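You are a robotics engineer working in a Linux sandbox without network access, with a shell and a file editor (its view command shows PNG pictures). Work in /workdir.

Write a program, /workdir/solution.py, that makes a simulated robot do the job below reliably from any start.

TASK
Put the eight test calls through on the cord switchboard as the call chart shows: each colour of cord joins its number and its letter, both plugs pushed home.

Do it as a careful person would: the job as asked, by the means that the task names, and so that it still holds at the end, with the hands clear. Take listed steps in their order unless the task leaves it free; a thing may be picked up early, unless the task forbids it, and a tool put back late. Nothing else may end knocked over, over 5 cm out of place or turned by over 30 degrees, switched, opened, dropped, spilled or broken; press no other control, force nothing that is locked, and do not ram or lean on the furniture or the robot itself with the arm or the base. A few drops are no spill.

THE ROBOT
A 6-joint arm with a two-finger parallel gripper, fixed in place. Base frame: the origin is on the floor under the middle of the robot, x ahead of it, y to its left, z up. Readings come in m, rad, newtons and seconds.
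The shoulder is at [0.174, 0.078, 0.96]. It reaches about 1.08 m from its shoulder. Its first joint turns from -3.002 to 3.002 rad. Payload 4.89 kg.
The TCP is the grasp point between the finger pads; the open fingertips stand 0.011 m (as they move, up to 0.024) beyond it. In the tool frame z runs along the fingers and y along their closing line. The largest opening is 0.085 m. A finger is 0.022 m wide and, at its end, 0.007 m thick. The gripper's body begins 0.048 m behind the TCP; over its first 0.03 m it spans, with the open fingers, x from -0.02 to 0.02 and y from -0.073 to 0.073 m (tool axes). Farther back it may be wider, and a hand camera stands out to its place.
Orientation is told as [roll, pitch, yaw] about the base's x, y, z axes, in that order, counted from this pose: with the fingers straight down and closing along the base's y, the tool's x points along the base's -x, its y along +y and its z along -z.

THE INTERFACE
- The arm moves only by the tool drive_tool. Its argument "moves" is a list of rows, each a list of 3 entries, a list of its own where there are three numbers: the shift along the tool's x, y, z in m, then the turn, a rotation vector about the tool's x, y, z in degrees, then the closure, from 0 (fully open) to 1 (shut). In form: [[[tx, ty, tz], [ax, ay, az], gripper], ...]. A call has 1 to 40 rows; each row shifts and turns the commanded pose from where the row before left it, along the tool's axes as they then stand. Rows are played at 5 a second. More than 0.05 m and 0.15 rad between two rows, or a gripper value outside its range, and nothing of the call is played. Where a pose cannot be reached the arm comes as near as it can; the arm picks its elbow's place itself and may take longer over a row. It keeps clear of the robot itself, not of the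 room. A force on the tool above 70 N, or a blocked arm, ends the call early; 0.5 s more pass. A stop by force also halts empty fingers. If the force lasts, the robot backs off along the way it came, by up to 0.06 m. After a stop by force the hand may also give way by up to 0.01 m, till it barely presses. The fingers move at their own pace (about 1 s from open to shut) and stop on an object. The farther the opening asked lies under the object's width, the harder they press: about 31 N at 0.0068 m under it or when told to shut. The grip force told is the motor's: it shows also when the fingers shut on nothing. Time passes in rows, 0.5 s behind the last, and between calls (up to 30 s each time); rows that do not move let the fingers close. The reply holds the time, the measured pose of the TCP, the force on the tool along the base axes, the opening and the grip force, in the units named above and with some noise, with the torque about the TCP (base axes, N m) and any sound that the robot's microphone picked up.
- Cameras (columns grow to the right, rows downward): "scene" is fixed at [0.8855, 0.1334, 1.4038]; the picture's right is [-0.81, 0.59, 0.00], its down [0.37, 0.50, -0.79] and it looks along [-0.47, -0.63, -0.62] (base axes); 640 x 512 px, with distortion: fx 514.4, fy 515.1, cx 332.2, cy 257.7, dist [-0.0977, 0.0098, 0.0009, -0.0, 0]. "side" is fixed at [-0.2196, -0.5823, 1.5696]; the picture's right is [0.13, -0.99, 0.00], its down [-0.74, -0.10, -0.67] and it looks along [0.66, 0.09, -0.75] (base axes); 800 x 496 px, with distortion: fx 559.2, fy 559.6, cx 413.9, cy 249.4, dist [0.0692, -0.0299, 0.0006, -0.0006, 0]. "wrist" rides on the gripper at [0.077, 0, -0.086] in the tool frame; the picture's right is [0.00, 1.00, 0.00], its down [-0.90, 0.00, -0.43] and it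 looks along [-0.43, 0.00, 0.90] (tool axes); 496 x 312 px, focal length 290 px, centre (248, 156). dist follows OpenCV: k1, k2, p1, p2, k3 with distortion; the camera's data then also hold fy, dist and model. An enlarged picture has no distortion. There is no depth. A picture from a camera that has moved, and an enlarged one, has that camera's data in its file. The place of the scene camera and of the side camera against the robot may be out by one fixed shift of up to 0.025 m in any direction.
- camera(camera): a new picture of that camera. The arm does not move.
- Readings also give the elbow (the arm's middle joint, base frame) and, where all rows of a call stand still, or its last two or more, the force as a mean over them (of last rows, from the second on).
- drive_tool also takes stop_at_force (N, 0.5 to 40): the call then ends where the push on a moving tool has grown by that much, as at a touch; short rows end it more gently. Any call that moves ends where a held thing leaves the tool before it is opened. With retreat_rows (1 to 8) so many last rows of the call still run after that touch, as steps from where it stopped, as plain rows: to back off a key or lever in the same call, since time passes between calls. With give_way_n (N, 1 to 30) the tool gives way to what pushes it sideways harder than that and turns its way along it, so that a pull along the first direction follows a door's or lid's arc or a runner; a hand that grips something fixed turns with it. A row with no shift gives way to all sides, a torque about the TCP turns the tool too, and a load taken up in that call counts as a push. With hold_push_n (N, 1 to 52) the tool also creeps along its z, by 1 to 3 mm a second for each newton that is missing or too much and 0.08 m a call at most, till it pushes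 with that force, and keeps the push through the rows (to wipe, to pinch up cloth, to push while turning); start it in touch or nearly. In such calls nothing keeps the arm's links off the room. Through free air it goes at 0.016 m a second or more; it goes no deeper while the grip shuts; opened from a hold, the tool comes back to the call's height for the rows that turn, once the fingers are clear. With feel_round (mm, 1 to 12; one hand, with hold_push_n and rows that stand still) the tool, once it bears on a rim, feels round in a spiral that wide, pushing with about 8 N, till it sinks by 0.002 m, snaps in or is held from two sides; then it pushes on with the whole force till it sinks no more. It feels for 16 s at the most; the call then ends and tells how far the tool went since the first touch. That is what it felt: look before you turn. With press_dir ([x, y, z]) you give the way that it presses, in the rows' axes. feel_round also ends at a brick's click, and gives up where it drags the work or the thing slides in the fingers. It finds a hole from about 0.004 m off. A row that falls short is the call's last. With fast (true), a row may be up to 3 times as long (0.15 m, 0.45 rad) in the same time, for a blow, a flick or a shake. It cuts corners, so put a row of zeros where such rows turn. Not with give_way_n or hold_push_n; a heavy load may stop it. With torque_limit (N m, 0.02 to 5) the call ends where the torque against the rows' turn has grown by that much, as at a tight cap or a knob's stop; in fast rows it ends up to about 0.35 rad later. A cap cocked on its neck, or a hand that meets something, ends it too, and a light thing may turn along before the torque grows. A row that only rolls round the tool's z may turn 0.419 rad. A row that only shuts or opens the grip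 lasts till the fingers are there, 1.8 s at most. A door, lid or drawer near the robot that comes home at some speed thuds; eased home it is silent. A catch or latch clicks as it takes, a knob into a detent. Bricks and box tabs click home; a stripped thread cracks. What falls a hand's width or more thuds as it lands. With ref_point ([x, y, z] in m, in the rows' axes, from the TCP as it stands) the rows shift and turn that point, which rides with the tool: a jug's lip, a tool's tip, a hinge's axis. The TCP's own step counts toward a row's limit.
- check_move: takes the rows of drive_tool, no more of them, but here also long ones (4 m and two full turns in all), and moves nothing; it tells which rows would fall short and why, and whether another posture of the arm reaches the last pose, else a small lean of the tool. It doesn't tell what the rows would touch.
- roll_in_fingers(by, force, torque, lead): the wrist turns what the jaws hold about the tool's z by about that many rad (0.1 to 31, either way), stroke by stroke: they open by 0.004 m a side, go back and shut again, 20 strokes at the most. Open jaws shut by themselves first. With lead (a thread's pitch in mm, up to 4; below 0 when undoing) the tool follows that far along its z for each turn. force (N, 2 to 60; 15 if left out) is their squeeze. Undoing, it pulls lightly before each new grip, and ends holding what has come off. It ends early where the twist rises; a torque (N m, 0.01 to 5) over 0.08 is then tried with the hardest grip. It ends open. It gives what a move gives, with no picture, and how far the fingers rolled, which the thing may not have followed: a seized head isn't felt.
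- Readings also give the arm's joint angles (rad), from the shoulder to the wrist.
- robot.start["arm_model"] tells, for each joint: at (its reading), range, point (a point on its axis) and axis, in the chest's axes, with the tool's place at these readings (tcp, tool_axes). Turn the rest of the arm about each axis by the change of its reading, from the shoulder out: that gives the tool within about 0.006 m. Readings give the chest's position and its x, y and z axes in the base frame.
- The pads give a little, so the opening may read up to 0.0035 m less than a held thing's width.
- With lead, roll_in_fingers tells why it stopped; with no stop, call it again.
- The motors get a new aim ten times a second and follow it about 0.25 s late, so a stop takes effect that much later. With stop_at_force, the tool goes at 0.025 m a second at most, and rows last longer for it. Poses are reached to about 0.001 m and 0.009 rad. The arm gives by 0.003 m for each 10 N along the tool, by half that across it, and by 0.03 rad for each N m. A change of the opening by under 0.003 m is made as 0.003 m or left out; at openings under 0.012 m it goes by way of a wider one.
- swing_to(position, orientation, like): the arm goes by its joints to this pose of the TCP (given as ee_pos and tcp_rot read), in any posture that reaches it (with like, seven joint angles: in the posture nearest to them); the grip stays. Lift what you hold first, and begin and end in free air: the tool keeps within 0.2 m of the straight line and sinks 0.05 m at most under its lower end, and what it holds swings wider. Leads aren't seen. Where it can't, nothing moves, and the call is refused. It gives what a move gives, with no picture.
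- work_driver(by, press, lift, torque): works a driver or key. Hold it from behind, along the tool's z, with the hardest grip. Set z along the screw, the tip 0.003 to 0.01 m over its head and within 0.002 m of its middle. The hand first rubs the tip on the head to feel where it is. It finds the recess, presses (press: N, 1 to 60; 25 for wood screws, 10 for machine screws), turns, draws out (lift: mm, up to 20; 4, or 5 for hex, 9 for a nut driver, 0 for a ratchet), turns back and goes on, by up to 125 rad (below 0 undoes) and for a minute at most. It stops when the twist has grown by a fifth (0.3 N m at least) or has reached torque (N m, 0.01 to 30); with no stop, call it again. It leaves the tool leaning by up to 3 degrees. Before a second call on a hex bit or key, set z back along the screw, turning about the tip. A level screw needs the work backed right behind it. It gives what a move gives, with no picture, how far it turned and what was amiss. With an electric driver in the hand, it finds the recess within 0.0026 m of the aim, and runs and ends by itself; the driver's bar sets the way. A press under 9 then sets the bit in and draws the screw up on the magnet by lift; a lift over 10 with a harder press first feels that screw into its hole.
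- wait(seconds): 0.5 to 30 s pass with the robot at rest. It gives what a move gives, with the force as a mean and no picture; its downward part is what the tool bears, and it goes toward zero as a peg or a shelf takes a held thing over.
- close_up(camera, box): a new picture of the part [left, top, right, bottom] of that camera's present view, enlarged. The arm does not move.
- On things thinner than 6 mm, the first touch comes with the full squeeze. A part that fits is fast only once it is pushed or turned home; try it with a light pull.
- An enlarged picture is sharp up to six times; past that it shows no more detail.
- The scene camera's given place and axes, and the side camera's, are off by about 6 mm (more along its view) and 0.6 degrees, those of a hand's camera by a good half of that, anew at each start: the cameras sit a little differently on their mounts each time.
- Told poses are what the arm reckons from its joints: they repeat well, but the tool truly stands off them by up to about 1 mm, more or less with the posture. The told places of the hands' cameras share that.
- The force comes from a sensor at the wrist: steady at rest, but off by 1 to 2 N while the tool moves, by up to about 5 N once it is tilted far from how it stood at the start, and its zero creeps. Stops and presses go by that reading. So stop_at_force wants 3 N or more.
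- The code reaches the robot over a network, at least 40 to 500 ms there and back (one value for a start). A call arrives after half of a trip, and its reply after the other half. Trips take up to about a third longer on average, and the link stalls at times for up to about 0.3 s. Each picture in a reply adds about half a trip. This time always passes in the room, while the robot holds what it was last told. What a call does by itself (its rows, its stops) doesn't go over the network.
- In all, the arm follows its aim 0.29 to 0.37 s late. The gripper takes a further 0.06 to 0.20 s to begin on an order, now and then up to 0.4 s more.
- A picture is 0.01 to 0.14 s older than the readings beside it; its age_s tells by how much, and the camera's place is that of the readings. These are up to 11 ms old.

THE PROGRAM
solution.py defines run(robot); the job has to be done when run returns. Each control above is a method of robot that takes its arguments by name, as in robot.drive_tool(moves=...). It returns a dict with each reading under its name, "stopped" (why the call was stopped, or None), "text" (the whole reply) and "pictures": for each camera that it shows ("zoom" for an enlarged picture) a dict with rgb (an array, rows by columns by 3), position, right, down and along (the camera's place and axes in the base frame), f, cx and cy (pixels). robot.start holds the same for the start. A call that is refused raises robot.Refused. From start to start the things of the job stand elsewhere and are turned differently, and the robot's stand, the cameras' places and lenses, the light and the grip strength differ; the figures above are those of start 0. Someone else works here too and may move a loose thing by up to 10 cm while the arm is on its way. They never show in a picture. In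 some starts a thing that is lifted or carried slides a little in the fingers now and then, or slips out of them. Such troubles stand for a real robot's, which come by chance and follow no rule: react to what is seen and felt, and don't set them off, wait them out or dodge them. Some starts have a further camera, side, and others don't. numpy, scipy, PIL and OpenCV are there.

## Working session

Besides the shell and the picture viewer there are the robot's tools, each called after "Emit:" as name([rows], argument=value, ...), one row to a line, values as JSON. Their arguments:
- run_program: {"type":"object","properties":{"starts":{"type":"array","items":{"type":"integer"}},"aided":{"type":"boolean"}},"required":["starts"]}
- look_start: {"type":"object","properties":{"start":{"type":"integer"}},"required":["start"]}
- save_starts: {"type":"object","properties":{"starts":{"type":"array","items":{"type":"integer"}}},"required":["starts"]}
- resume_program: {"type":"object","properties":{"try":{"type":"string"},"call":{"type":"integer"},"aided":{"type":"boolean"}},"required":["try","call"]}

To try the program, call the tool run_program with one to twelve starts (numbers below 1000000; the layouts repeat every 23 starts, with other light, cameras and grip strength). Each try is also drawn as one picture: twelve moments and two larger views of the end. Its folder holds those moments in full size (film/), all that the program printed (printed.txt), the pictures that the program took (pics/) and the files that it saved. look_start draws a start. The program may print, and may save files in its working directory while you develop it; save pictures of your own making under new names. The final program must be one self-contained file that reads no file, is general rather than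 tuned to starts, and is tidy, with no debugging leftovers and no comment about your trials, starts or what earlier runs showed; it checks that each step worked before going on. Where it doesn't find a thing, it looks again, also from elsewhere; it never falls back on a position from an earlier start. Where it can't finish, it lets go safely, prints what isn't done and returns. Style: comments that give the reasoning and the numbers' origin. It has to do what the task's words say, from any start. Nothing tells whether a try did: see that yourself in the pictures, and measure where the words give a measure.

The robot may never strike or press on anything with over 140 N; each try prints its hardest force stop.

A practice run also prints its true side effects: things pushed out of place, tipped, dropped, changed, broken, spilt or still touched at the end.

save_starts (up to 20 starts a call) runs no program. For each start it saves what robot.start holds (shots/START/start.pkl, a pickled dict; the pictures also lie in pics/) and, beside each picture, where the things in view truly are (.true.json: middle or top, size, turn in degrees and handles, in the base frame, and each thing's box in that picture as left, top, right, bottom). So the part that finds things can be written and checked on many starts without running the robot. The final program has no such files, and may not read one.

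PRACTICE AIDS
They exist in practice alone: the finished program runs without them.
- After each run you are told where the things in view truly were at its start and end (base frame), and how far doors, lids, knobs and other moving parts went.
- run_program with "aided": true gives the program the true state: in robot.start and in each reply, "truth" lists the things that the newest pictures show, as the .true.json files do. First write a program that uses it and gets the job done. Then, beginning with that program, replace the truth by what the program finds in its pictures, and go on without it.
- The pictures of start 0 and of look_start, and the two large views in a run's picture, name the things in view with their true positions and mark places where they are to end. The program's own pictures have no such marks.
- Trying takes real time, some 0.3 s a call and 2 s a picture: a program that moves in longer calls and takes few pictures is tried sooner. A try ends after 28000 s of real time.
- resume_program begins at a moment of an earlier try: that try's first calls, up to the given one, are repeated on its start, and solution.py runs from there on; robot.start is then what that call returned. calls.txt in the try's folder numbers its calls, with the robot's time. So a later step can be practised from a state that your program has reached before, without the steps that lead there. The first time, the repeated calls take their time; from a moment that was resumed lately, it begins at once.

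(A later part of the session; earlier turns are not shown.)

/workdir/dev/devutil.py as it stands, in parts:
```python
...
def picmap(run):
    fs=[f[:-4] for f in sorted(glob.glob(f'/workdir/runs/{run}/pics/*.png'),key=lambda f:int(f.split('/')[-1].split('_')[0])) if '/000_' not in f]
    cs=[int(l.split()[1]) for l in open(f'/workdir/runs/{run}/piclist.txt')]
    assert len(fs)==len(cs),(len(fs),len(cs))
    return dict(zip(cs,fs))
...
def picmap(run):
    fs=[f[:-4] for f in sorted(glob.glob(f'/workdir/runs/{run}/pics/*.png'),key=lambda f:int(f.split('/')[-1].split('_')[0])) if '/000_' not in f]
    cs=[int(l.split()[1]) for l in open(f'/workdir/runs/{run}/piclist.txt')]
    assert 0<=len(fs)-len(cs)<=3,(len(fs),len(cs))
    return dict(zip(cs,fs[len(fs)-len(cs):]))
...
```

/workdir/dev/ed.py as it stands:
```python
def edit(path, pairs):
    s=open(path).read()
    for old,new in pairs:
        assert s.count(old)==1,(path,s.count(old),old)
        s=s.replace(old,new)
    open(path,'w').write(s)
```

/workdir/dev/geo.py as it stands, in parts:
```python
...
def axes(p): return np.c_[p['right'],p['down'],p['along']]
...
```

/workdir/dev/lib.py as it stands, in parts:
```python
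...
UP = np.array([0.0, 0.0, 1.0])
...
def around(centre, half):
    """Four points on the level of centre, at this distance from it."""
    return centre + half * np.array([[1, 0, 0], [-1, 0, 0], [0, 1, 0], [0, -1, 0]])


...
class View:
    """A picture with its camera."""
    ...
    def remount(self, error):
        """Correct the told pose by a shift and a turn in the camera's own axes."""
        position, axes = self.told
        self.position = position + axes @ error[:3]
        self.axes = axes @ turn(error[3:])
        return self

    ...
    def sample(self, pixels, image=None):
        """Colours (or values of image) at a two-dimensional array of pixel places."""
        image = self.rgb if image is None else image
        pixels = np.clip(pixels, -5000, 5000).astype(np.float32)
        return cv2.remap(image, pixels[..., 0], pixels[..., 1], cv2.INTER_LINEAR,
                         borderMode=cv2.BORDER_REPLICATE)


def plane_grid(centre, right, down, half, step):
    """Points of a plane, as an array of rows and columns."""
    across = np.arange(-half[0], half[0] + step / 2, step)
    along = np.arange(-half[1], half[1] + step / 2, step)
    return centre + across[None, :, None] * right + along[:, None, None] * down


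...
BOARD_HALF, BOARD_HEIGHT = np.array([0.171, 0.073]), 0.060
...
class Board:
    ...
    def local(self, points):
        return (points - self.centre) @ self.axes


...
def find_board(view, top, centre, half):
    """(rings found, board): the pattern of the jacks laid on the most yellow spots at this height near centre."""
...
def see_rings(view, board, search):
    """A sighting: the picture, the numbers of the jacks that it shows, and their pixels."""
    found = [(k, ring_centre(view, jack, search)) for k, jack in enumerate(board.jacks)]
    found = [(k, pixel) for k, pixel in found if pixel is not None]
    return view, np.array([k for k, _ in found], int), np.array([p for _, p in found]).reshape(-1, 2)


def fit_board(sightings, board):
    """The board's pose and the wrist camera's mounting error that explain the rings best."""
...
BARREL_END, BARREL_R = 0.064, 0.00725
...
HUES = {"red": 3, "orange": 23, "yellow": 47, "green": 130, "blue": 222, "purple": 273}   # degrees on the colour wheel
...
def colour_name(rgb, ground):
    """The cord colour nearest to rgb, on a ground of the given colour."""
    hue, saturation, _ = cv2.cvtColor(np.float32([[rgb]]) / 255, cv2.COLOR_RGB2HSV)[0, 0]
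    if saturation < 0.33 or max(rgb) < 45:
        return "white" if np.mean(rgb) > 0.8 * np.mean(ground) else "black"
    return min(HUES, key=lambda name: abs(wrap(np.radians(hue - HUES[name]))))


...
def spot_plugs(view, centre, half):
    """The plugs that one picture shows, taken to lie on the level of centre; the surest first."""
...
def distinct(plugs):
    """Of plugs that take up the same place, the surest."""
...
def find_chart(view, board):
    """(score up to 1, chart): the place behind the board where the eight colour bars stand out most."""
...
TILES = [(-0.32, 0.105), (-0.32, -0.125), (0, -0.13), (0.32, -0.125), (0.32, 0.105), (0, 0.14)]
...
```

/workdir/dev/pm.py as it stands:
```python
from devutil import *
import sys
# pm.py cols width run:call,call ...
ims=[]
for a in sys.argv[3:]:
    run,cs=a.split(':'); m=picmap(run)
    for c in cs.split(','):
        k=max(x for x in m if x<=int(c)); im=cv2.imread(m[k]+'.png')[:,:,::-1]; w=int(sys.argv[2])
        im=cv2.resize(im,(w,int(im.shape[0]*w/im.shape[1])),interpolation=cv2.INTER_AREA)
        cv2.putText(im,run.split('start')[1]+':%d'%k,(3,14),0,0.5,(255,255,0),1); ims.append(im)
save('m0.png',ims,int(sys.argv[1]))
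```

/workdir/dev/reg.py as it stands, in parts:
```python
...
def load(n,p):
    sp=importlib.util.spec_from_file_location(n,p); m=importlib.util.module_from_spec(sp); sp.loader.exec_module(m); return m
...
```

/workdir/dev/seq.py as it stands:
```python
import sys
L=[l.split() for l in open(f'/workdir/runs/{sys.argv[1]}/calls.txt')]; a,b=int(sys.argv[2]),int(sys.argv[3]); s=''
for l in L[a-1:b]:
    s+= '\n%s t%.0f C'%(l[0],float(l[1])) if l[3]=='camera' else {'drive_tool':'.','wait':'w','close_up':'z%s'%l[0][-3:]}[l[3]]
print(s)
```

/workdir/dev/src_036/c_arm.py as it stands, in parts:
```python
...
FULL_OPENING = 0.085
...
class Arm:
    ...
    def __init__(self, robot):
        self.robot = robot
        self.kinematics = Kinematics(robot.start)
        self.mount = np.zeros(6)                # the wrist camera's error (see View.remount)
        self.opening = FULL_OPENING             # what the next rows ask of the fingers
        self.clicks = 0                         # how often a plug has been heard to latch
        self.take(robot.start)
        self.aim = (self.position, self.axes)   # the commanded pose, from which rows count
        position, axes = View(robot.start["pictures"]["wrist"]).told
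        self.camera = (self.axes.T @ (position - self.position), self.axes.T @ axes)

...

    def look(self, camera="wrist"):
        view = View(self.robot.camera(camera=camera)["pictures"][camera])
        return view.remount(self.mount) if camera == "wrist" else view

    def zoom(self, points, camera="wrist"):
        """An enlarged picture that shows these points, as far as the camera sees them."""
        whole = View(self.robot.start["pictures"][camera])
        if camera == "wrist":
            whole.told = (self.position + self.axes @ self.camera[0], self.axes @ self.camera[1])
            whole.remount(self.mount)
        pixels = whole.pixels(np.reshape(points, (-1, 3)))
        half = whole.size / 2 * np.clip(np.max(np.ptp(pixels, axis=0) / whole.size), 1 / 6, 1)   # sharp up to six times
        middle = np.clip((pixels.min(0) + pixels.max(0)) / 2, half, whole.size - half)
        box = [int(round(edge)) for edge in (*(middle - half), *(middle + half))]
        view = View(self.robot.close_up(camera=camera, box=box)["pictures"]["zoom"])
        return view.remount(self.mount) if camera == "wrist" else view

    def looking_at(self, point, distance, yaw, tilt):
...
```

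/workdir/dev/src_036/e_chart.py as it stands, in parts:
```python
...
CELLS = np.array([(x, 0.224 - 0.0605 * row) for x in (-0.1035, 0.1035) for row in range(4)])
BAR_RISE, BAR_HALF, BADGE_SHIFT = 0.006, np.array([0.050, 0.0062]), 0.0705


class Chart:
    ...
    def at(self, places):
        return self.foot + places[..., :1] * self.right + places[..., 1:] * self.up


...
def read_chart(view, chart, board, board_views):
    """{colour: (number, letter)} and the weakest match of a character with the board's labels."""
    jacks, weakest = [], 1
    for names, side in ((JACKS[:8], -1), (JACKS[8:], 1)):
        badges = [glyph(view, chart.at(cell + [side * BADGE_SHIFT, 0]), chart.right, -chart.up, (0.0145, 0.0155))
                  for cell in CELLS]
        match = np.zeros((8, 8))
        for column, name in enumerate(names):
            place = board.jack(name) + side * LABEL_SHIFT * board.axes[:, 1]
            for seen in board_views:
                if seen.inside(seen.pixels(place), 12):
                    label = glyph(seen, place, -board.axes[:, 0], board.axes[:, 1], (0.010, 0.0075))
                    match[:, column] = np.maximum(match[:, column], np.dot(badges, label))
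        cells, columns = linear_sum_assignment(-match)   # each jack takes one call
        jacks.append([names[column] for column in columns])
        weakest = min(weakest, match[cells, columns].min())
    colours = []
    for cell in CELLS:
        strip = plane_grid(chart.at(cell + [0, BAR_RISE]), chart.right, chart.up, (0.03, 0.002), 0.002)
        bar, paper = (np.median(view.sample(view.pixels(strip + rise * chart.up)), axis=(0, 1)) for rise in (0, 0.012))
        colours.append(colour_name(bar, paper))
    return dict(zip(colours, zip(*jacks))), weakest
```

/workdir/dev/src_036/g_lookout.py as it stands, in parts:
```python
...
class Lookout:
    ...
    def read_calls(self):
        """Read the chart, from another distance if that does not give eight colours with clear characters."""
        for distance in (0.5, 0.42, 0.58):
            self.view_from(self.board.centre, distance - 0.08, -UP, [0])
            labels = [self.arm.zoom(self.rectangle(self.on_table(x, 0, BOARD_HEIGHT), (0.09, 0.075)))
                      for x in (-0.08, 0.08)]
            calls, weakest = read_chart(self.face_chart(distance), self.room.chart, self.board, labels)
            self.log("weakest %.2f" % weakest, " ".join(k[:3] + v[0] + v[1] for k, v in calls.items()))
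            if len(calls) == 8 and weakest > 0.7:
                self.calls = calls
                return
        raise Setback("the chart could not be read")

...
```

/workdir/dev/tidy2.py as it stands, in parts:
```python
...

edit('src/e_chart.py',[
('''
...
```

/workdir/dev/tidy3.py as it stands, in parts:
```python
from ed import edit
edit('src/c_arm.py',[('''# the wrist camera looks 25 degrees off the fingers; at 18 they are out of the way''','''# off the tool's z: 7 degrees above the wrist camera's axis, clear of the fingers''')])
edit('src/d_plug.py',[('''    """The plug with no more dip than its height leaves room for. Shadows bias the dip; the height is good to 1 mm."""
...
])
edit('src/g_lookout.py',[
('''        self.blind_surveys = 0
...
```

```bash
cd /workdir/dev; cat t50.py; echo ------; cat t51.py; python3 t51.py | cut -c1-220 | head -80; cat devutil.py | head -80
```

```text
from devutil import *
import sys
from multiprocessing import Pool
def setup(run):
    """board, mount, chart from the first pictures of a run"""
    m=picmap(run); ks=sorted(m); w=[k for k in ks if k>3 and 'wrist' in m[k]]; z=[k for k in ks if 'zoom' in m[k]]
    w=[k for k in w if k<z[0]]; views=[loadpic(m[k]) for k in w[:1]+w[2:]]
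    b=max([find_board(loadpic(m[k]),0.8,np.array([0.31,-0.3,0]),0.9) for k in (1,)],key=lambda p:p[0])[1]
    b=find_board(views[0],0.8,b.centre,0.3)[1]; mount=np.zeros(6)
    for s in (0.012,0.003):
        b,mount,e=fit_board([see_rings(v.remount(mount),b,s) for v in views],b)
    v=loadpic(m[z[2]]).remount(mount); ch=find_chart(v,b)[1]
    return m,b,mount,ch,v,z
def work(run):
    m,b,mount,ch,v,z=setup(run); bars=[]
    for cell in CELLS:
        strip = plane_grid(ch.at(cell + [0, BAR_RISE]), ch.right, ch.up, (0.03, 0.002), 0.002)
        bars.append([np.median(v.sample(v.pixels(strip + rise * ch.up)), axis=(0, 1)) for rise in (0, 0.012)])
    lv=loadpic(m[z[0]]).remount(mount)
    g=plane_grid(b.centre+(ROW_GAP/2+LABEL_SHIFT)*b.axes[:,1]-0.08*b.axes[:,0],b.axes[:,0],b.axes[:,1],(0.06,0.004),0.001); label=np.median(lv.sample(lv.pixels(g)),axis=(0,1))
    obs=[]
    for k in z[3:]:
        v=loadpic(m[k]).remount(mount)
        if v.position[2]-b.table<0.33 or v.axes[2,2]>-0.8 or len(obs)>110: continue
        c=v.on_level(v.size/2,b.table+BARREL_R)[0]; half=np.linalg.norm(v.on_level([0,0],c[2])[0]-c)
        for p in spot_plugs(v,c,min(half,0.27)):
            if p.score>0.45 and np.any(abs(b.local(p.middle)[:2])>BOARD_HALF+0.02): obs.append((k,p.colour,p.score,*p.shades(v),p.middle))
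    pickle.dump(dict(board=b.pose,mount=mount,chart=(*ch.foot,ch.yaw),bars=np.array(bars),label=label,obs=obs),open(f'col/{run}.pkl','wb')); return run,len(obs)
if __name__=='__main__':
    import os; os.makedirs('col',exist_ok=True); cv2.setNumThreads(1)
    with Pool(os.cpu_count()) as P: print(P.map(work,sys.argv[1:],1))
------
from devutil import *
names=['red','blue','yellow','green','white','orange','purple','black']
def hsv(c): return cv2.cvtColor(np.float32([[c]])/255,cv2.COLOR_RGB2HSV)[0,0]
for f in sorted(glob.glob('col/*.pkl')):
    d=pickle.load(open(f,'rb')); paper=np.median(d['bars'][:,1],0); s='%s pap %s |'%(f[13:-4],paper.round().astype(int).tolist())
    for i,n in enumerate(names):
        if n in('white','black'): continue
        h=[(hsv(o[3])[0]+30)%360-30 for o in d['obs'] if o[1]==n]
        s+=' %s %.0f:%s'%(n[0],(hsv(d['bars'][i,0])[0]+30)%360-30,'%.0f..%.0f'%(min(h),max(h)) if h else '-')
    print(s)
32 pap [200, 195, 175] | r 4:-1..4 b 221:220..223 y 49:47..48 g 131:124..132 o 24:21..25 p 272:271..275
40 pap [169, 171, 157] | r 3:-1..4 b 221:221..223 y 50:48..50 g 134:129..132 o 25:22..24 p 266:265..271
41 pap [114, 111, 99] | r 4:-0..3 b 222:220..222 y 48:45..47 g 131:129..134 o 24:21..24 p 270:267..272
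42 pap [184, 191, 180] | r 2:-2..3 b 222:220..222 y 52:49..51 g 135:131..135 o 25:23..32 p 264:260..264
43 pap [173, 172, 156] | r 3:-1..4 b 222:211..223 y 49:46..47 g 133:124..127 o 24:22..25 p 270:271..274
44 pap [172, 175, 177] | r -0:-4..1 b 223:221..224 y 50:48..52 g 140:136..138 o 23:21..26 p 262:262..265
45 pap [193, 194, 175] | r 3:1..6 b 221:221..222 y 50:48..51 g 133:129..133 o 25:22..25 p 269:267..270
46 pap [184, 179, 166] | r 3:-4..3 b 223:221..222 y 47:46..58 g 133:128..131 o 23:21..26 p 270:272..275
47 pap [144, 142, 129] | r 3:3..5 b 222:221..223 y 48:44..47 g 132:119..128 o 23:21..23 p 268:274..280
50 pap [199, 193, 173] | r 4:-1..5 b 221:221..222 y 48:45..56 g 130:123..127 o 24:22..27 p 271:273..276
58 pap [196, 186, 157] | r 5:1..7 b 220:219..222 y 47:50..59 g 125:121..125 o 25:23..27 p 279:281..284
60 pap [187, 189, 180] | r 2:-3..2 b 222:220..222 y 50:48..57 g 136:134..138 o 24:22..28 p 265:264..268
100 pap [174, 171, 152] | r 4:1..5 b 221:219..223 y 49:50..57 g 131:126..131 o 24:22..27 p 272:272..276
101 pap [164, 155, 136] | r 4:-1..5 b 222:221..223 y 46:43..46 g 129:118..124 o 23:18..23 p 276:278..285
102 pap [160, 163, 162] | r 1:-2..0 b 223:224..225 y 50:48..50 g 138:132..139 o 23:21..23 p 262:261..263
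103 pap [223, 224, 201] | r 4:2..5 b 220:220..221 y 50:48..54 g 132:122..133 o 25:23..25 p 269:269..272
104 pap [175, 169, 151] | r 4:-0..9 b 222:221..223 y 47:45..47 g 129:126..129 o 24:21..23 p 272:272..278
105 pap [197, 187, 163] | r 4:-1..6 b 221:219..222 y 47:45..59 g 128:126..129 o 24:22..26 p 276:278..283
106 pap [197, 191, 177] | r 2:-4..3 b 222:221..222 y 48:42..60 g 133:129..132 o 23:21..27 p 270:270..274
107 pap [200, 183, 159] | r 4:-1..6 b 222:222..223 y 45:42..45 g 128:122..126 o 22:19..21 p 281:280..283
108 pap [188, 180, 165] | r 3:-0..3 b 223:222..225 y 47:45..47 g 133:116..128 o 22:20..23 p 273:273..276
109 pap [205, 204, 186] | r 3:-2..4 b 221:221..222 y 49:47..49 g 133:129..136 o 25:21..25 p 269:264..270
110 pap [175, 173, 158] | r 3:1..4 b 222:220..222 y 49:46..47 g 132:125..130 o 23:21..24 p 269:268..274
111 pap [154, 150, 131] | r 4:2..5 b 222:212..222 y 48:44..46 g 130:125..129 o 23:21..32 p 272:268..273
112 pap [175, 175, 155] | r 4:-0..5 b 221:220..223 y 50:47..49 g 132:117..122 o 24:22..24 p 271:274..279
113 pap [187, 178, 160] | r 3:0..4 b 222:221..223 y 47:45..50 g 130:126..129 o 23:22..25 p 273:275..278
114 pap [141, 174, 178] | r -0:-5..3 b 221:202..247 y 65:62..66 g 145:139..144 o 29:24..29 p 250:252..254
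115 pap [244, 236, 213] | r 3:-0..3 b 221:220..221 y 50:46..55 g 131:126..129 o 27:21..26 p 272:271..275
116 pap [177, 177, 166] | r 2:-1..4 b 222:221..222 y 50:47..53 g 134:128..136 o 24:21..26 p 266:268..271
117 pap [186, 181, 174] | r 1:-2..1 b 223:221..224 y 47:46..52 g 135:134..136 o 23:22..25 p 267:266..267
118 pap [206, 189, 165] | r 4:-1..5 b 223:219..224 y 45:42..45 g 126:118..123 o 23:20..23 p 280:282..285
119 pap [228, 231, 213] | r 3:2..4 b 221:221..222 y 51:48..59 g 133:132..139 o 25:23..28 p 266:268..269
120 pap [179, 180, 171] | r 2:-2..3 b 222:221..222 y 50:47..52 g 135:130..133 o 24:22..29 p 266:268..269
121 pap [127, 131, 125] | r 2:1..6 b 222:221..223 y 51:48..50 g 135:134..137 o 24:20..25 p 264:259..264
122 pap [183, 179, 167] | r 3:-3..3 b 222:220..223 y 48:45..47 g 134:117..124 o 24:20..24 p 271:270..274
import pickle, numpy as np, cv2, json, glob
from lib import *
def mkview(t):
    rgb,told,focal,centre=t[:4]
    v=View(dict(rgb=rgb,position=told[0],right=told[1][:,0],down=told[1][:,1],along=told[1][:,2],f=focal[0],fy=focal[1],cx=centre[0]+.5,cy=centre[1]+.5))
    return v
def loadpic(path):
    d=json.load(open(path+'.json')); d['rgb']=cv2.imread(path+'.png')[:,:,::-1].copy(); return View(d)
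def tile(ims,cols):
    H=max(i.shape[0] for i in ims); W=max(i.shape[1] for i in ims)
    rows=(len(ims)+cols-1)//cols
    out=np.zeros((H*rows,W*cols,3),np.uint8)
    for k,i in enumerate(ims):
        out[(k//cols)*H:(k//cols)*H+i.shape[0],(k%cols)*W:(k%cols)*W+i.shape[1]]=np.clip(i,0,255)
    return out
def save(name,ims,cols): cv2.imwrite(name,tile(ims,cols)[:,:,::-1])
np.set_printoptions(precision=4,suppress=True,linewidth=160)
S11=(1,3,4,5,6,9,11,12,16,18,19,21)
def load11(s):
    V,pose,mount=pickle.load(open(f'../runs/011_start{s}/views.pkl','rb'))
    return [mkview(v).remount(mount) for v in V],Board(*pose),mount
def truth(s):
    out={}
    for f in glob.glob(f'../shots/{s}/pics/*.true.json'):
        for t in json.load(open(f))['things']:
            if 'plug' in t['name']: out[(t['name'].split()[0],tuple(t['centre']))]=t
    return [(k[0],t) for k,t in out.items()]
def runstate(run):
    pose,mount,foot,yaw=pickle.load(open(f'../runs/{run}/state.pkl','rb')); return Board(*pose),mount
def runpic(run,n,mount):
    f=glob.glob(f'../runs/{run}/pics/{n:03d}_*.png')[0][:-4]
    return loadpic(f).remount(mount)
def picmap(run):
    fs=[f[:-4] for f in sorted(glob.glob(f'/workdir/runs/{run}/pics/*.png'),key=lambda f:int(f.split('/')[-1].split('_')[0])) if '/000_' not in f]
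    cs=[int(l.split()[1]) for l in open(f'/workdir/runs/{run}/piclist.txt')]
    assert len(fs)==len(cs),(len(fs),len(cs))
    return dict(zip(cs,fs))
def callpic(run,c):
    m=picmap(run); k=max(x for x in m if x<=c); return loadpic(m[k]).remount(jobat(run,c).arm.mount)
def jobat(run,c):
    S=pickle.load(open(f'/workdir/runs/{run}/states.pkl','rb')); st=pickle.loads(S[max(k for k in S if k<=c)])
    s=int(run.split('start')[1].split('_')[0])
    class R: start=pickle.load(open(f'/workdir/runs/{run}/start.pkl' if run>'014' else f'/workdir/shots/{s}/start.pkl','rb'))
    j=Job(R); j.log=print; j.room=Room(j.arm.kinematics,Board(*st['board'])); j.room.chart=Chart(*st['chart']); j.room.outline=st['outline']; j.room.seated=st['seated']; j.calls=st['calls'] or dict(red='1C',blue='2A',yellow='3F',green='4B',white='5H',orange='6D',purple='7E',black='8G')
    j.loose=[Plug(*p) for p in st['loose']]; j.arm.mount=st['mount']; return j
def scatter(sets,title,W=420):
    im=np.full((W,W,3),255,np.uint8); A=np.vstack([s for s,_ in sets]); lo,hi=A.min(0),A.max(0)
    for s,c in sets:
        for p in s:
            q=(p-lo)/(hi-lo)*(W-40)+20; cv2.circle(im,(int(q[0]),int(W-q[1])),1,c,-1)
    cv2.putText(im,'%s x %.2f..%.2f y %.2f..%.2f'%(title,lo[0],hi[0],lo[1],hi[1]),(3,14),0,0.45,(0,0,0),1); return im
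def picmap(run):
    fs=[f[:-4] for f in sorted(glob.glob(f'/workdir/runs/{run}/pics/*.png'),key=lambda f:int(f.split('/')[-1].split('_')[0])) if '/000_' not in f]
    cs=[int(l.split()[1]) for l in open(f'/workdir/runs/{run}/piclist.txt')]
    assert 0<=len(fs)-len(cs)<=3,(len(fs),len(cs))
    return dict(zip(cs,fs[len(fs)-len(cs):]))
def picmap(run):
    fs=[f[:-4] for f in sorted(glob.glob(f'/workdir/runs/{run}/pics/*.png'),key=lambda f:int(f.split('/')[-1].split('_')[0])) if '/000_' not in f]
    import os
    if os.path.exists(f'/workdir/runs/{run}/piclist.txt'): cs=[int(l.split()[1]) for l in open(f'/workdir/runs/{run}/piclist.txt')]
    else: cs=[int(l.split()[0]) for l in open(f'/workdir/runs/{run}/calls.txt') if l.split()[3] in('camera','close_up')]
    assert 0<=len(fs)-len(cs)<=3,(len(fs),len(cs))
    return dict(zip(cs,fs[len(fs)-len(cs):]))
```

```bash
cd /workdir/dev; cat > t52.py <<'E'
from devutil import *
for f in sorted(glob.glob('col/*.pkl')):
    d=pickle.load(open(f,'rb')); paper=np.median(d['bars'][:,1],0); lab=d['label']
    w=[o[3] for o in d['obs'] if o[1]=='white']; w=np.median(w,0) if w else np.ones(3)
    g=np.median([o[4] for o in d['obs']],0)
    print(f[13:-4],paper.round(),(paper/paper[1]).round(2)[[0,2]],'lab',lab.round(),(lab/lab[1]).round(2)[[0,2]],'white',w.round(),(w/w[1]).round(2)[[0,2]],'table',g.round())
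E
python3 t52.py; ls ../shots | wc -l; ls ../shots | sort -n | tr '\n' ' '
```

```text
32 [200. 195. 175.] [1.02 0.9 ] lab [211. 206. 179.] [1.02 0.87] white [206. 201. 182.] [1.02 0.9 ] table [114. 141. 126.]
40 [169. 171. 157.] [0.99 0.92] lab [171. 172. 151.] [1.   0.88] white [187. 191. 181.] [0.98 0.95] table [ 82. 110. 104.]
41 [114. 111.  99.] [1.02 0.89] lab [128. 123. 103.] [1.04 0.84] white [126. 123. 109.] [1.03 0.89] table [62. 80. 70.]
42 [184. 191. 180.] [0.96 0.94] lab [179. 181. 161.] [0.99 0.89] white [180. 188. 181.] [0.96 0.96] table [ 91. 124. 123.]
43 [173. 172. 156.] [1.01 0.91] lab [254. 247. 210.] [1.03 0.85] white [196. 193. 175.] [1.02 0.91] table [111. 141. 129.]
44 [172. 175. 177.] [0.98 1.01] lab [205. 206. 200.] [1.   0.97] white [224. 227. 231.] [0.99 1.02] table [128. 167. 175.]
45 [193. 194. 175.] [0.99 0.9 ] lab [245. 243. 215.] [1.01 0.89] white [231. 232. 224.] [1.   0.97] table [136. 169. 154.]
46 [184. 179. 166.] [1.03 0.93] lab [237. 230. 203.] [1.03 0.88] white [207. 201. 185.] [1.03 0.92] table [150. 185. 173.]
47 [144. 142. 129.] [1.02 0.91] lab [236. 230. 208.] [1.03 0.9 ] white [176. 171. 155.] [1.03 0.91] table [106. 128. 116.]
50 [199. 193. 173.] [1.04 0.9 ] lab [225. 217. 189.] [1.04 0.87] white [227. 224. 205.] [1.01 0.91] table [142. 172. 157.]
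58 [196. 186. 157.] [1.06 0.85] lab [254. 250. 224.] [1.02 0.9 ] white [238. 229. 204.] [1.04 0.89] table [164. 191. 165.]
60 [187. 189. 180.] [0.99 0.95] lab [211. 212. 193.] [1.   0.91] white [246. 248. 242.] [0.99 0.97] table [156. 201. 196.]
100 [174. 171. 152.] [1.02 0.89] lab [243. 244. 223.] [1.   0.91] white [250. 253. 241.] [0.99 0.95] table [160. 196. 178.]
101 [164. 155. 136.] [1.06 0.88] lab [202. 188. 155.] [1.07 0.82] white [190. 178. 155.] [1.06 0.87] table [ 97. 117. 102.]
102 [160. 163. 162.] [0.98 1.  ] lab [171. 170. 162.] [1.   0.95] white [178. 181. 182.] [0.99 1.01] table [ 92. 122. 127.]
103 [223. 224. 201.] [1.  0.9] lab [228. 222. 187.] [1.03 0.84] white [237. 236. 212.] [1.  0.9] table [134. 173. 158.]
104 [175. 169. 151.] [1.03 0.89] lab [196. 187. 155.] [1.05 0.83] white [199. 193. 173.] [1.03 0.9 ] table [107. 131. 116.]
105 [197. 187. 163.] [1.06 0.87] lab [232. 230. 211.] [1.01 0.91] white [239. 232. 209.] [1.03 0.9 ] table [159. 188. 164.]
106 [197. 191. 177.] [1.03 0.93] lab [250. 243. 220.] [1.03 0.9 ] white [255. 255. 250.] [1.   0.98] table [155. 189. 179.]
107 [200. 183. 159.] [1.09 0.87] lab [213. 194. 161.] [1.1  0.83] white [196. 181. 157.] [1.08 0.87] table [121. 142. 123.]
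108 [188. 180. 165.] [1.04 0.91] lab [206. 194. 168.] [1.06 0.87] white [227. 218. 201.] [1.04 0.92] table [113. 140. 133.]
109 [205. 204. 186.] [1.   0.91] lab [233. 230. 201.] [1.01 0.87] white [252. 253. 245.] [1.   0.97] table [139. 176. 166.]
110 [175. 173. 158.] [1.01 0.92] lab [184. 179. 152.] [1.03 0.85] white [197. 194. 173.] [1.02 0.89] table [ 93. 119. 109.]
111 [154. 150. 131.] [1.03 0.88] lab [186. 181. 155.] [1.03 0.86] white [152. 149. 133.] [1.02 0.89] table [ 99. 116. 105.]
112 [175. 175. 155.] [1.   0.89] lab [203. 198. 165.] [1.03 0.83] white [196. 193. 169.] [1.01 0.87] table [ 98. 127. 114.]
113 [187. 178. 160.] [1.05 0.9 ] lab [241. 228. 199.] [1.06 0.87] white [228. 217. 202.] [1.05 0.93] table [143. 171. 159.]
114 [141. 174. 178.] [0.81 1.03] lab [142. 172. 161.] [0.82 0.94] white [158. 196. 201.] [0.8  1.03] table [ 69. 115. 116.]
115 [244. 236. 213.] [1.03 0.9 ] lab [245. 235. 201.] [1.04 0.85] white [205. 199. 179.] [1.03 0.9 ] table [136. 168. 154.]
116 [177. 177. 166.] [1.   0.94] lab [220. 217. 196.] [1.01 0.9 ] white [243. 244. 232.] [1.   0.95] table [146. 183. 175.]
117 [186. 181. 174.] [1.03 0.96] lab [240. 234. 221.] [1.03 0.95] white [235. 231. 230.] [1.02 0.99] table [142. 174. 174.]
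118 [206. 189. 165.] [1.09 0.87] lab [226. 205. 168.] [1.1  0.82] white [215. 196. 170.] [1.1  0.87] table [124. 144. 127.]
119 [228. 231. 213.] [0.99 0.92] lab [255. 255. 254.] [1. 1.] white [228. 230. 218.] [0.99 0.95] table [138. 177. 167.]
120 [179. 180. 171.] [1.   0.95] lab [243. 240. 218.] [1.01 0.91] white [240. 240. 229.] [1.   0.96] table [141. 176. 171.]
121 [127. 131. 125.] [0.97 0.96] lab [144. 144. 125.] [1.   0.86] white [120. 127. 123.] [0.95 0.97] table [59. 80. 75.]
122 [183. 179. 167.] [1.02 0.93] lab [210. 203. 174.] [1.04 0.86] white [215. 207. 186.] [1.04 0.9 ] table [114. 140. 128.]
30
0 1 2 3 4 5 6 7 8 9 10 11 12 13 14 15 16 17 18 19 20 21 22 23 24 25 114 115 119 122 
```

```bash
cd /workdir/dev; grep -n "zoom(" dbg.py resume.py src/*.py | grep -v "arm.zoom(self\|def zoom" | cut -c1-170; cat > e1.py <<'E'
from ed import edit
edit('src/e_chart.py',[
('''BAR_RISE, BAR_HALF, BADGE_SHIFT = 0.006, np.array([0.050, 0.0062]), 0.0705
''','''BAR_RISE, BAR_HALF, BADGE_SHIFT = 0.006, np.array([0.050, 0.0062]), 0.0705
PAPER = np.array([1.02, 1.0, 0.91])   # the paper's red, green and blue in plain light, for which HUES and brass hold
'''),
('''    """{colour: (number, letter)} and the weakest match of a character with the board's labels."""
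''','''    """{colour: (number, letter)}, the weakest match of a character with the board's labels, and the colour cast."""
'''),
('''    colours = []
    for cell in CELLS:
        strip = plane_grid(chart.at(cell + [0, BAR_RISE]), chart.right, chart.up, (0.03, 0.002), 0.002)
        bar, paper = (np.median(view.sample(view.pixels(strip + rise * chart.up)), axis=(0, 1)) for rise in (0, 0.012))
        colours.append(colour_name(bar, paper))
    return dict(zip(colours, zip(*jacks))), weakest
''','''    strips = [plane_grid(chart.at(cell + [0, BAR_RISE]), chart.right, chart.up, (0.03, 0.002), 0.002) for cell in CELLS]
    bars, papers = ([np.median(view.sample(view.pixels(strip + rise * chart.up)), axis=(0, 1)) for strip in strips]
                    for rise in (0, 0.012))
    # Light and camera may tint a picture so much that purple looks blue. The paper shows by how much.
    cast = np.median(papers, axis=0) / PAPER
    cast = np.float32(cast / cast.mean())
    colours = [colour_name(bar / cast, paper / cast) for bar, paper in zip(bars, papers)]
    return dict(zip(colours, zip(*jacks))), weakest, cast
''')])
edit('src/g_lookout.py',[
('''            calls, weakest = read_chart(''','''            calls, weakest, cast = read_chart('''),
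('''                self.calls = calls
''','''                self.calls, self.arm.cast = calls, cast
''')])
edit('src/c_arm.py',[
('''        self.opening = FULL_OPENING             # what''','''        self.cast = np.ones(3, np.float32)      # and its gains for red, green and blue
        self.opening = FULL_OPENING             # what'''),
('''    def look(self, camera="wrist"):
        view = View(self.robot.camera(camera=camera)["pictures"][camera])
        return view.remount(self.mount) if camera == "wrist" else view

    def zoom(self, points, camera="wrist"):
        """An enlarged picture that shows these points, as far as the camera sees them."""
        whole = View(self.robot.start["pictures"][camera])
        if camera == "wrist":
            whole.told = (self.position + self.axes @ self.camera[0], self.axes @ self.camera[1])
            whole.remount(self.mount)
        pixels = whole.pixels(np.reshape(points, (-1, 3)))
''','''    def corrected(self, picture):
        """A picture of the wrist camera without that camera's errors."""
        return View({**picture, "rgb": picture["rgb"] / self.cast}).remount(self.mount)

    def look(self, camera="wrist"):
        picture = self.robot.camera(camera=camera)["pictures"][camera]
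        return self.corrected(picture) if camera == "wrist" else View(picture)

    def zoom(self, points):
        """An enlarged picture that shows these points, as far as the wrist camera sees them."""
        whole = View(self.robot.start["pictures"]["wrist"])
        whole.told = (self.position + self.axes @ self.camera[0], self.axes @ self.camera[1])
        pixels = whole.remount(self.mount).pixels(np.reshape(points, (-1, 3)))
'''),
('''        view = View(self.robot.close_up(camera=camera, box=box)["pictures"]["zoom"])
        return view.remount(self.mount) if camera == "wrist" else view
''','''        return self.corrected(self.robot.close_up(camera="wrist", box=box)["pictures"]["zoom"])
''')])
E
python3 e1.py; ./build.sh; cat dbg.py | head -70; cat resume.py; cat mkstate.py
```

```text
dbg.py:22:        self.arm.zoom(np.vstack([around(X,half),X+UP*half*0.6,X-UP*half*0.4]),'scene')
src/g_lookout.py:140:            view = self.arm.zoom(chart.at(np.array([[-0.23, -0.02], [0.23, -0.02], [-0.23, 0.28], [0.23, 0.28]])))
src/g_lookout.py:228:            views.append(self.arm.zoom(around(near, half)))
src/g_lookout.py:251:                    view = self.arm.zoom([around(hole + 0.005 * UP, 0.025) for hole in holes.values()])
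src/i_job.py:66:        seen = fit_plug([arm.zoom(plug.at(np.array([-0.015, 0.085])))], plug, on_a_level(0.0025, 0.05))
src/i_job.py:119:        view = arm.zoom(np.vstack([tail, around(tip, 0.012)]))

import pickle, time, traceback
np.set_printoptions(precision=2,suppress=True,linewidth=200)
LOG=open('log.txt','w'); CALLS=[0]; SETB=[]; TRUTH=[None]; CNT=Counter()
def _log(self,*a):
    print('[%d t%.0f]'%(CALLS[0],self.arm.reading['t']),*[x.round(2).tolist() if isinstance(x,np.ndarray) else x for x in a],file=LOG,flush=True)
    if a[0]=='SETBACK': SETB.append('%s:%s'%(str(a[1])[:3],str(a[2]).replace('the ','')[:16]))
    if a[0] in('MISS','PRESS','fetch','SNAG','REHANG','  reseat','  SHAKE stopped'): CNT[a[0]]+=1
    if self.room and self.room.chart:
        STATES[CALLS[0]]=pickle.dumps(dict(board=self.board.pose,mount=self.arm.mount,chart=(*self.room.chart.foot,self.room.chart.yaw),outline=self.room.outline,seated=self.room.seated,calls=self.calls,loose=[(p.pose,p.colour) for p in self.loose]))
STATES={}
Lookout.log=_log
Job.shares=[]
def _lg(self,planned,hold,jack):
    arm=self.arm; tip=arm.position+arm.axes@hold.tip; mid=tip-0.037*arm.axes@hold.axis; t=''
    for th in TRUTH[0] or []:
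        if 'plug' in th['name'] and np.linalg.norm(np.array(th['centre'])-mid)<0.015: t=('true',(arm.axes.T@(np.array(th['centre'])-mid)*1000).round(1).tolist())
    self.log('  gauge',[float(x) for x in Job.shares],arm.axes@(hold.tip-planned.tip)@self.board.axes*1000,'nod %.1f'%np.degrees(np.arctan2(hold.axis[2],hold.axis[0])-planned.lean),*t); Job.shares.clear()
Job.log_gauge=_lg
def _film(self,X,half=0.25):
    if FILM:
        self.arm.zoom(np.vstack([around(X,half),X+UP*half*0.6,X-UP*half*0.4]),'scene')
Lookout.film=_film
class Counting:
    def __init__(s,r): s.r=r; s.start=r.start; s.Refused=r.Refused; s.pics={}
    def __getattr__(s,n):
        f=getattr(s.r,n)
        def g(**k):
            CALLS[0]+=1; out=f(**k)
            if n in('camera','close_up'): print('   pic',CALLS[0],k['camera'],file=PICS,flush=True); TRUTH[0]=out.get('truth')
            if n=='drive_tool':
                st=out['stopped'] and 'as much as was asked' not in out['stopped']
                if st or 'out of reach' in out['text'] or out.get('heard') not in (None,'snap',['snap']) or np.linalg.norm(out['wrist_force'])>13 and 'stop_at_force' not in k:
                    print('   call',CALLS[0],str(out['stopped'])[:90],'REACH' if 'out of reach' in out['text'] else '',out.get('heard'),out['wrist_force'],out['width'],file=LOG,flush=True)
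            return out
        return g
PICS=open('piclist.txt','w')
_run=run; JOBS=[]; _init=Job.__init__
def _i(self,r): _init(self,r); JOBS.append(self)
Job.__init__=_i
def run(robot):
    pickle.dump({k:v for k,v in robot.start.items() if k!='truth'},open('start.pkl','wb'))
    try: _run(Counting(robot))
    except Exception: traceback.print_exc(limit=-3)
    finally:
        pickle.dump(STATES,open('states.pkl','wb')); job=JOBS[0]
        print(len(job.room.seated),'t%.0f'%job.arm.reading['t'],dict(CNT),len(SETB),SETB[:5])

def resumed(robot,RUN,CALL):
    S=pickle.load(open(f'/workdir/runs/{RUN}/states.pkl','rb')); st=pickle.loads(S[max(k for k in S if k<=CALL)])
    r=Counting(robot); now=robot.start; r.start=pickle.load(open(f'/workdir/runs/{RUN}/start.pkl','rb')); CALLS[0]=CALL
    j=Job(r); j.room=Room(j.arm.kinematics,Board(*st['board'])); j.room.chart=Chart(*st['chart']); j.room.outline=st['outline']; j.room.seated=st['seated']; j.calls=st['calls']
    j.loose=[Plug(*p) for p in st['loose']]; j.arm.mount=st['mount']
    j.arm.take(now); j.arm.aim=(j.arm.position,j.arm.axes); j.arm.opening=now['width'] if now['gripper_force']<5 else 0
    pickle.dump(r.start,open('start.pkl','wb'))
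    return j
# mkstate.py run call seatedjacks : a state for resume of a run of the final build
from t50 import *
run,call,jacks=sys.argv[1],int(sys.argv[2]),sys.argv[3]
m,b,mount,ch,v,z=setup(run); calls=dict(red=('1','C'),blue=('2','A'),yellow=('3','F'),green=('4','B'),white=('5','H'),orange=('6','D'),purple=('7','E'),black=('8','G'))
wide=[loadpic(m[k]).remount(mount) for k in sorted(m) if 23<k<45 and 'wrist' in m[k]]
import os; p=f'/workdir/runs/{run}/states.pkl'; S=pickle.load(open(p,'rb')) if os.path.exists(p) else {}
S[call]=pickle.dumps(dict(board=b.pose,mount=mount,chart=(*ch.foot,ch.yaw),outline=table_outline(wide,b),seated={j:c for c,js in calls.items() for j in js if j in jacks},calls=calls,loose=[]))
pickle.dump(S,open(p,'wb'))
import shutil; shutil.copy(f"/workdir/shots/{run.split('start')[1]}/start.pkl",f'/workdir/runs/{run}/start.pkl'); print(b.pose,mount)
```

```bash
cd /workdir/dev; cat > e2.py <<'E'
from ed import edit
edit('dbg.py',[("""        self.arm.zoom(np.vstack([around(X,half),X+UP*half*0.6,X-UP*half*0.4]),'scene')
""","""        w=View(self.arm.robot.start['pictures']['scene']); px=w.pixels(np.vstack([around(X,half),X+UP*half*0.6,X-UP*half*0.4]))
        h=w.size/2*np.clip(np.max(np.ptp(px,axis=0)/w.size),1/6,1); m=np.clip((px.min(0)+px.max(0))/2,h,w.size-h)
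        self.arm.robot.close_up(camera='scene',box=[int(round(e)) for e in (*(m-h),*(m+h))])
""")])
E
python3 e2.py; cat order.py; cat > t53.py <<'E'
from t50 import *
import devutil
def work(arg):
    run,gain=arg; gain=np.float32(gain)
    def lp(p,cast=1):
        d=json.load(open(p+'.json')); d['rgb']=np.clip(cv2.imread(p+'.png')[:,:,::-1]*gain,0,255).round()/cast; return View(d)
    m=picmap(run); ks=sorted(m); w=[k for k in ks if k>3 and 'wrist' in m[k]]; z=[k for k in ks if 'zoom' in m[k]]
    w0=[k for k in w if k<z[0]]; views=[lp(m[k]) for k in w0[:1]+w0[2:]]
    r0,b=max([find_board(lp(m[k]),0.8,np.array([0.31,-0.3,0]),0.9) for k in (1,)],key=lambda p:p[0])
    r1,b=find_board(views[0],0.8,b.centre,0.3); mount=np.zeros(6)
    for s in (0.012,0.003):
        R=[see_rings(v.remount(mount),b,s) for v in views]; b,mount,e=fit_board(R,b)
    v=lp(m[z[2]]).remount(mount); sc,ch=find_chart(v,b)
    calls,weak,cast=read_chart(v,ch,b,[lp(m[k]).remount(mount) for k in z[:2]])
    plugs=[]
    for k,t in zip(z[3:9],TILES):
        v=lp(m[k],cast).remount(mount); c=b.centre+b.axes@[*t,BARREL_R-BOARD_HEIGHT]
        plugs+=[p for p in spot_plugs(v,c,0.27) if p.score>0.3 and np.any(abs(b.local(p.middle)[:2])>BOARD_HALF+0.02)]
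    P=distinct(plugs)
    return '%s %s rings %.0f %.0f e%.2f ch%.2f %d w%.2f %s | '%(run[9:],gain,r0,r1,e*1000,sc,len(calls),weak,cast.round(2))+' '.join(n[:3]+','.join('%.0f'%(p.score*100) for p in P if p.colour==n) for n in calls)
if __name__=='__main__':
    cv2.setNumThreads(1)
    A=[('037_start114',(1,1,1))]+[(r,g) for r in('036_start107','037_start119') for g in((1,1,1),(0.8,1,1.12),(1.15,1,0.78),(1.1,0.85,1.1),(0.88,1.1,0.85))]
    with Pool(2) as P:
        for s in P.imap(work,A): print(s,flush=True)
E
time python3 t53.py
```

```text
FILM=True; PATIENCE=12
114 [1. 1. 1.] rings 16 15 e0.14 ch0.66 8 w0.98 [0.82 1.03 1.16] | red blu yel37 gre whi ora pur bla40
107 [1. 1. 1.] rings 16 16 e0.17 ch0.63 8 w0.99 [1.06 0.99 0.95] | red73,69 blu80,77 yel63,58 gre74,69 whi68,68 ora60,58 pur77,73 bla70,66
107 [0.8  1.   1.12] rings 16 16 e0.17 ch0.63 8 w0.99 [0.88 1.03 1.09] | red73,68 blu80,77 yel62,58 gre74,69 whi68,67 ora60,58 pur76,73 bla70,66
107 [1.15 1.   0.78] rings 15 15 e0.17 ch0.64 8 w0.99 [1.24 1.01 0.75] | red73,69 blu80,77 yel62,58 gre74,69 whi69,68 ora60,59 pur77,73 bla70,66
107 [1.1  0.85 1.1 ] rings 16 16 e0.17 ch0.63 8 w0.99 [1.15 0.83 1.02] | red73,69 blu80,77 yel63,58 gre75,69 whi68,68 ora60,59 pur77,73 bla70,66
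107 [0.88 1.1  0.85] rings 15 15 e0.17 ch0.63 8 w0.99 [0.99 1.16 0.85] | red72,68 blu79,77 yel62,57 gre74,69 whi67,67 ora59,58 pur77,73 bla69,66
119 [1. 1. 1.] rings 16 16 e0.10 ch0.65 8 w0.98 [0.97 1.01 1.02] | red63,60 blu69,69 yel68,68 gre72,66 whi61,57 ora66,53,34 pur66,60 bla59,53
119 [0.8  1.   1.12] rings 16 16 e0.10 ch0.64 8 w0.98 [0.8  1.03 1.17] | red63,60 blu69,69 yel68,68 gre72,67 whi60,56 ora66,53,34 pur66,60 bla59,53
119 [1.15 1.   0.78] rings 16 14 e0.10 ch0.66 8 w0.98 [1.13 1.04 0.82] | red63,60 blu69,69 yel68,68 gre72,66 whi63,59 ora67,52,34 pur66,60 bla59,52
119 [1.1  0.85 1.1 ] rings 16 15 e0.10 ch0.66 8 w0.98 [1.06 0.84 1.1 ] | red63,60 blu69,69 yel68,68 gre72,66 whi62,58 ora67,53,34 pur66,60 bla59,52
119 [0.88 1.1  0.85] rings 16 14 e0.10 ch0.67 8 w0.98 [0.91 1.17 0.92] | red62,59 blu68,68 yel68,67 gre72,66 whi59,56 ora64,52,34 pur66,60 bla59,53
real	0m29.538s
user	0m53.723s
sys	0m0.511s
```

```bash
cd /workdir/dev; python3 seq.py 037_start114 14 60 | cut -c1-400; sed -i 's/for k,t in zip(z\[3:9\],TILES)/for k,t in zip(z[6:12] if "114" in run else z[3:9],TILES)/; s/^    A=.*/    A=[("037_start114",(1,1,1))]/' t53.py; python3 t53.py; cat ../runs/037_start114/printed.txt | uniq -c | head -20
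```

```text
.
15 t18 C.
17 t21 C.z19z20.z22.z24z25.z27.z29z30.z32.
34 t45 C.z36
37 t48 C.z39
40 t51 C.z42
43 t54 C.z45
46 t58 C.z48
49 t60 C.z51
52 t64 C.z54
55 t67 C.z57
58 t71 C.z60
114 [1. 1. 1.] rings 16 15 e0.14 ch0.66 8 w0.98 [0.82 1.03 1.16] | red blu yel38,38 gre whi ora pur bla
      2 Looking again: no loose black plug in sight.
     21 Looking again: no loose purple plug in sight.
      1 Not done: purple 7-E.
```

```bash
cd /workdir/dev; sed -i 's/z\[6:12\] if/z[9:15] if/' t53.py; python3 t53.py; python3 seq.py 037_start119 590 680 | cut -c1-300; python3 pm.py 3 600 037_start119:599,601,604,621,623,628
```

```text
114 [1. 1. 1.] rings 16 15 e0.14 ch0.66 8 w0.98 [0.82 1.03 1.16] | red81,78 blu81,78 yel77,75 gre83,82 whi74,73,32 ora81,80 pur81,78 bla81,80
......
596 t1505 C.z598.z600.z602..w.z607...........
619 t1563 C.z621.z623..w.z628......w.z637...w.z643.....w......w......w.......
671 t1694 C.z673.z675.z677.z679.
```

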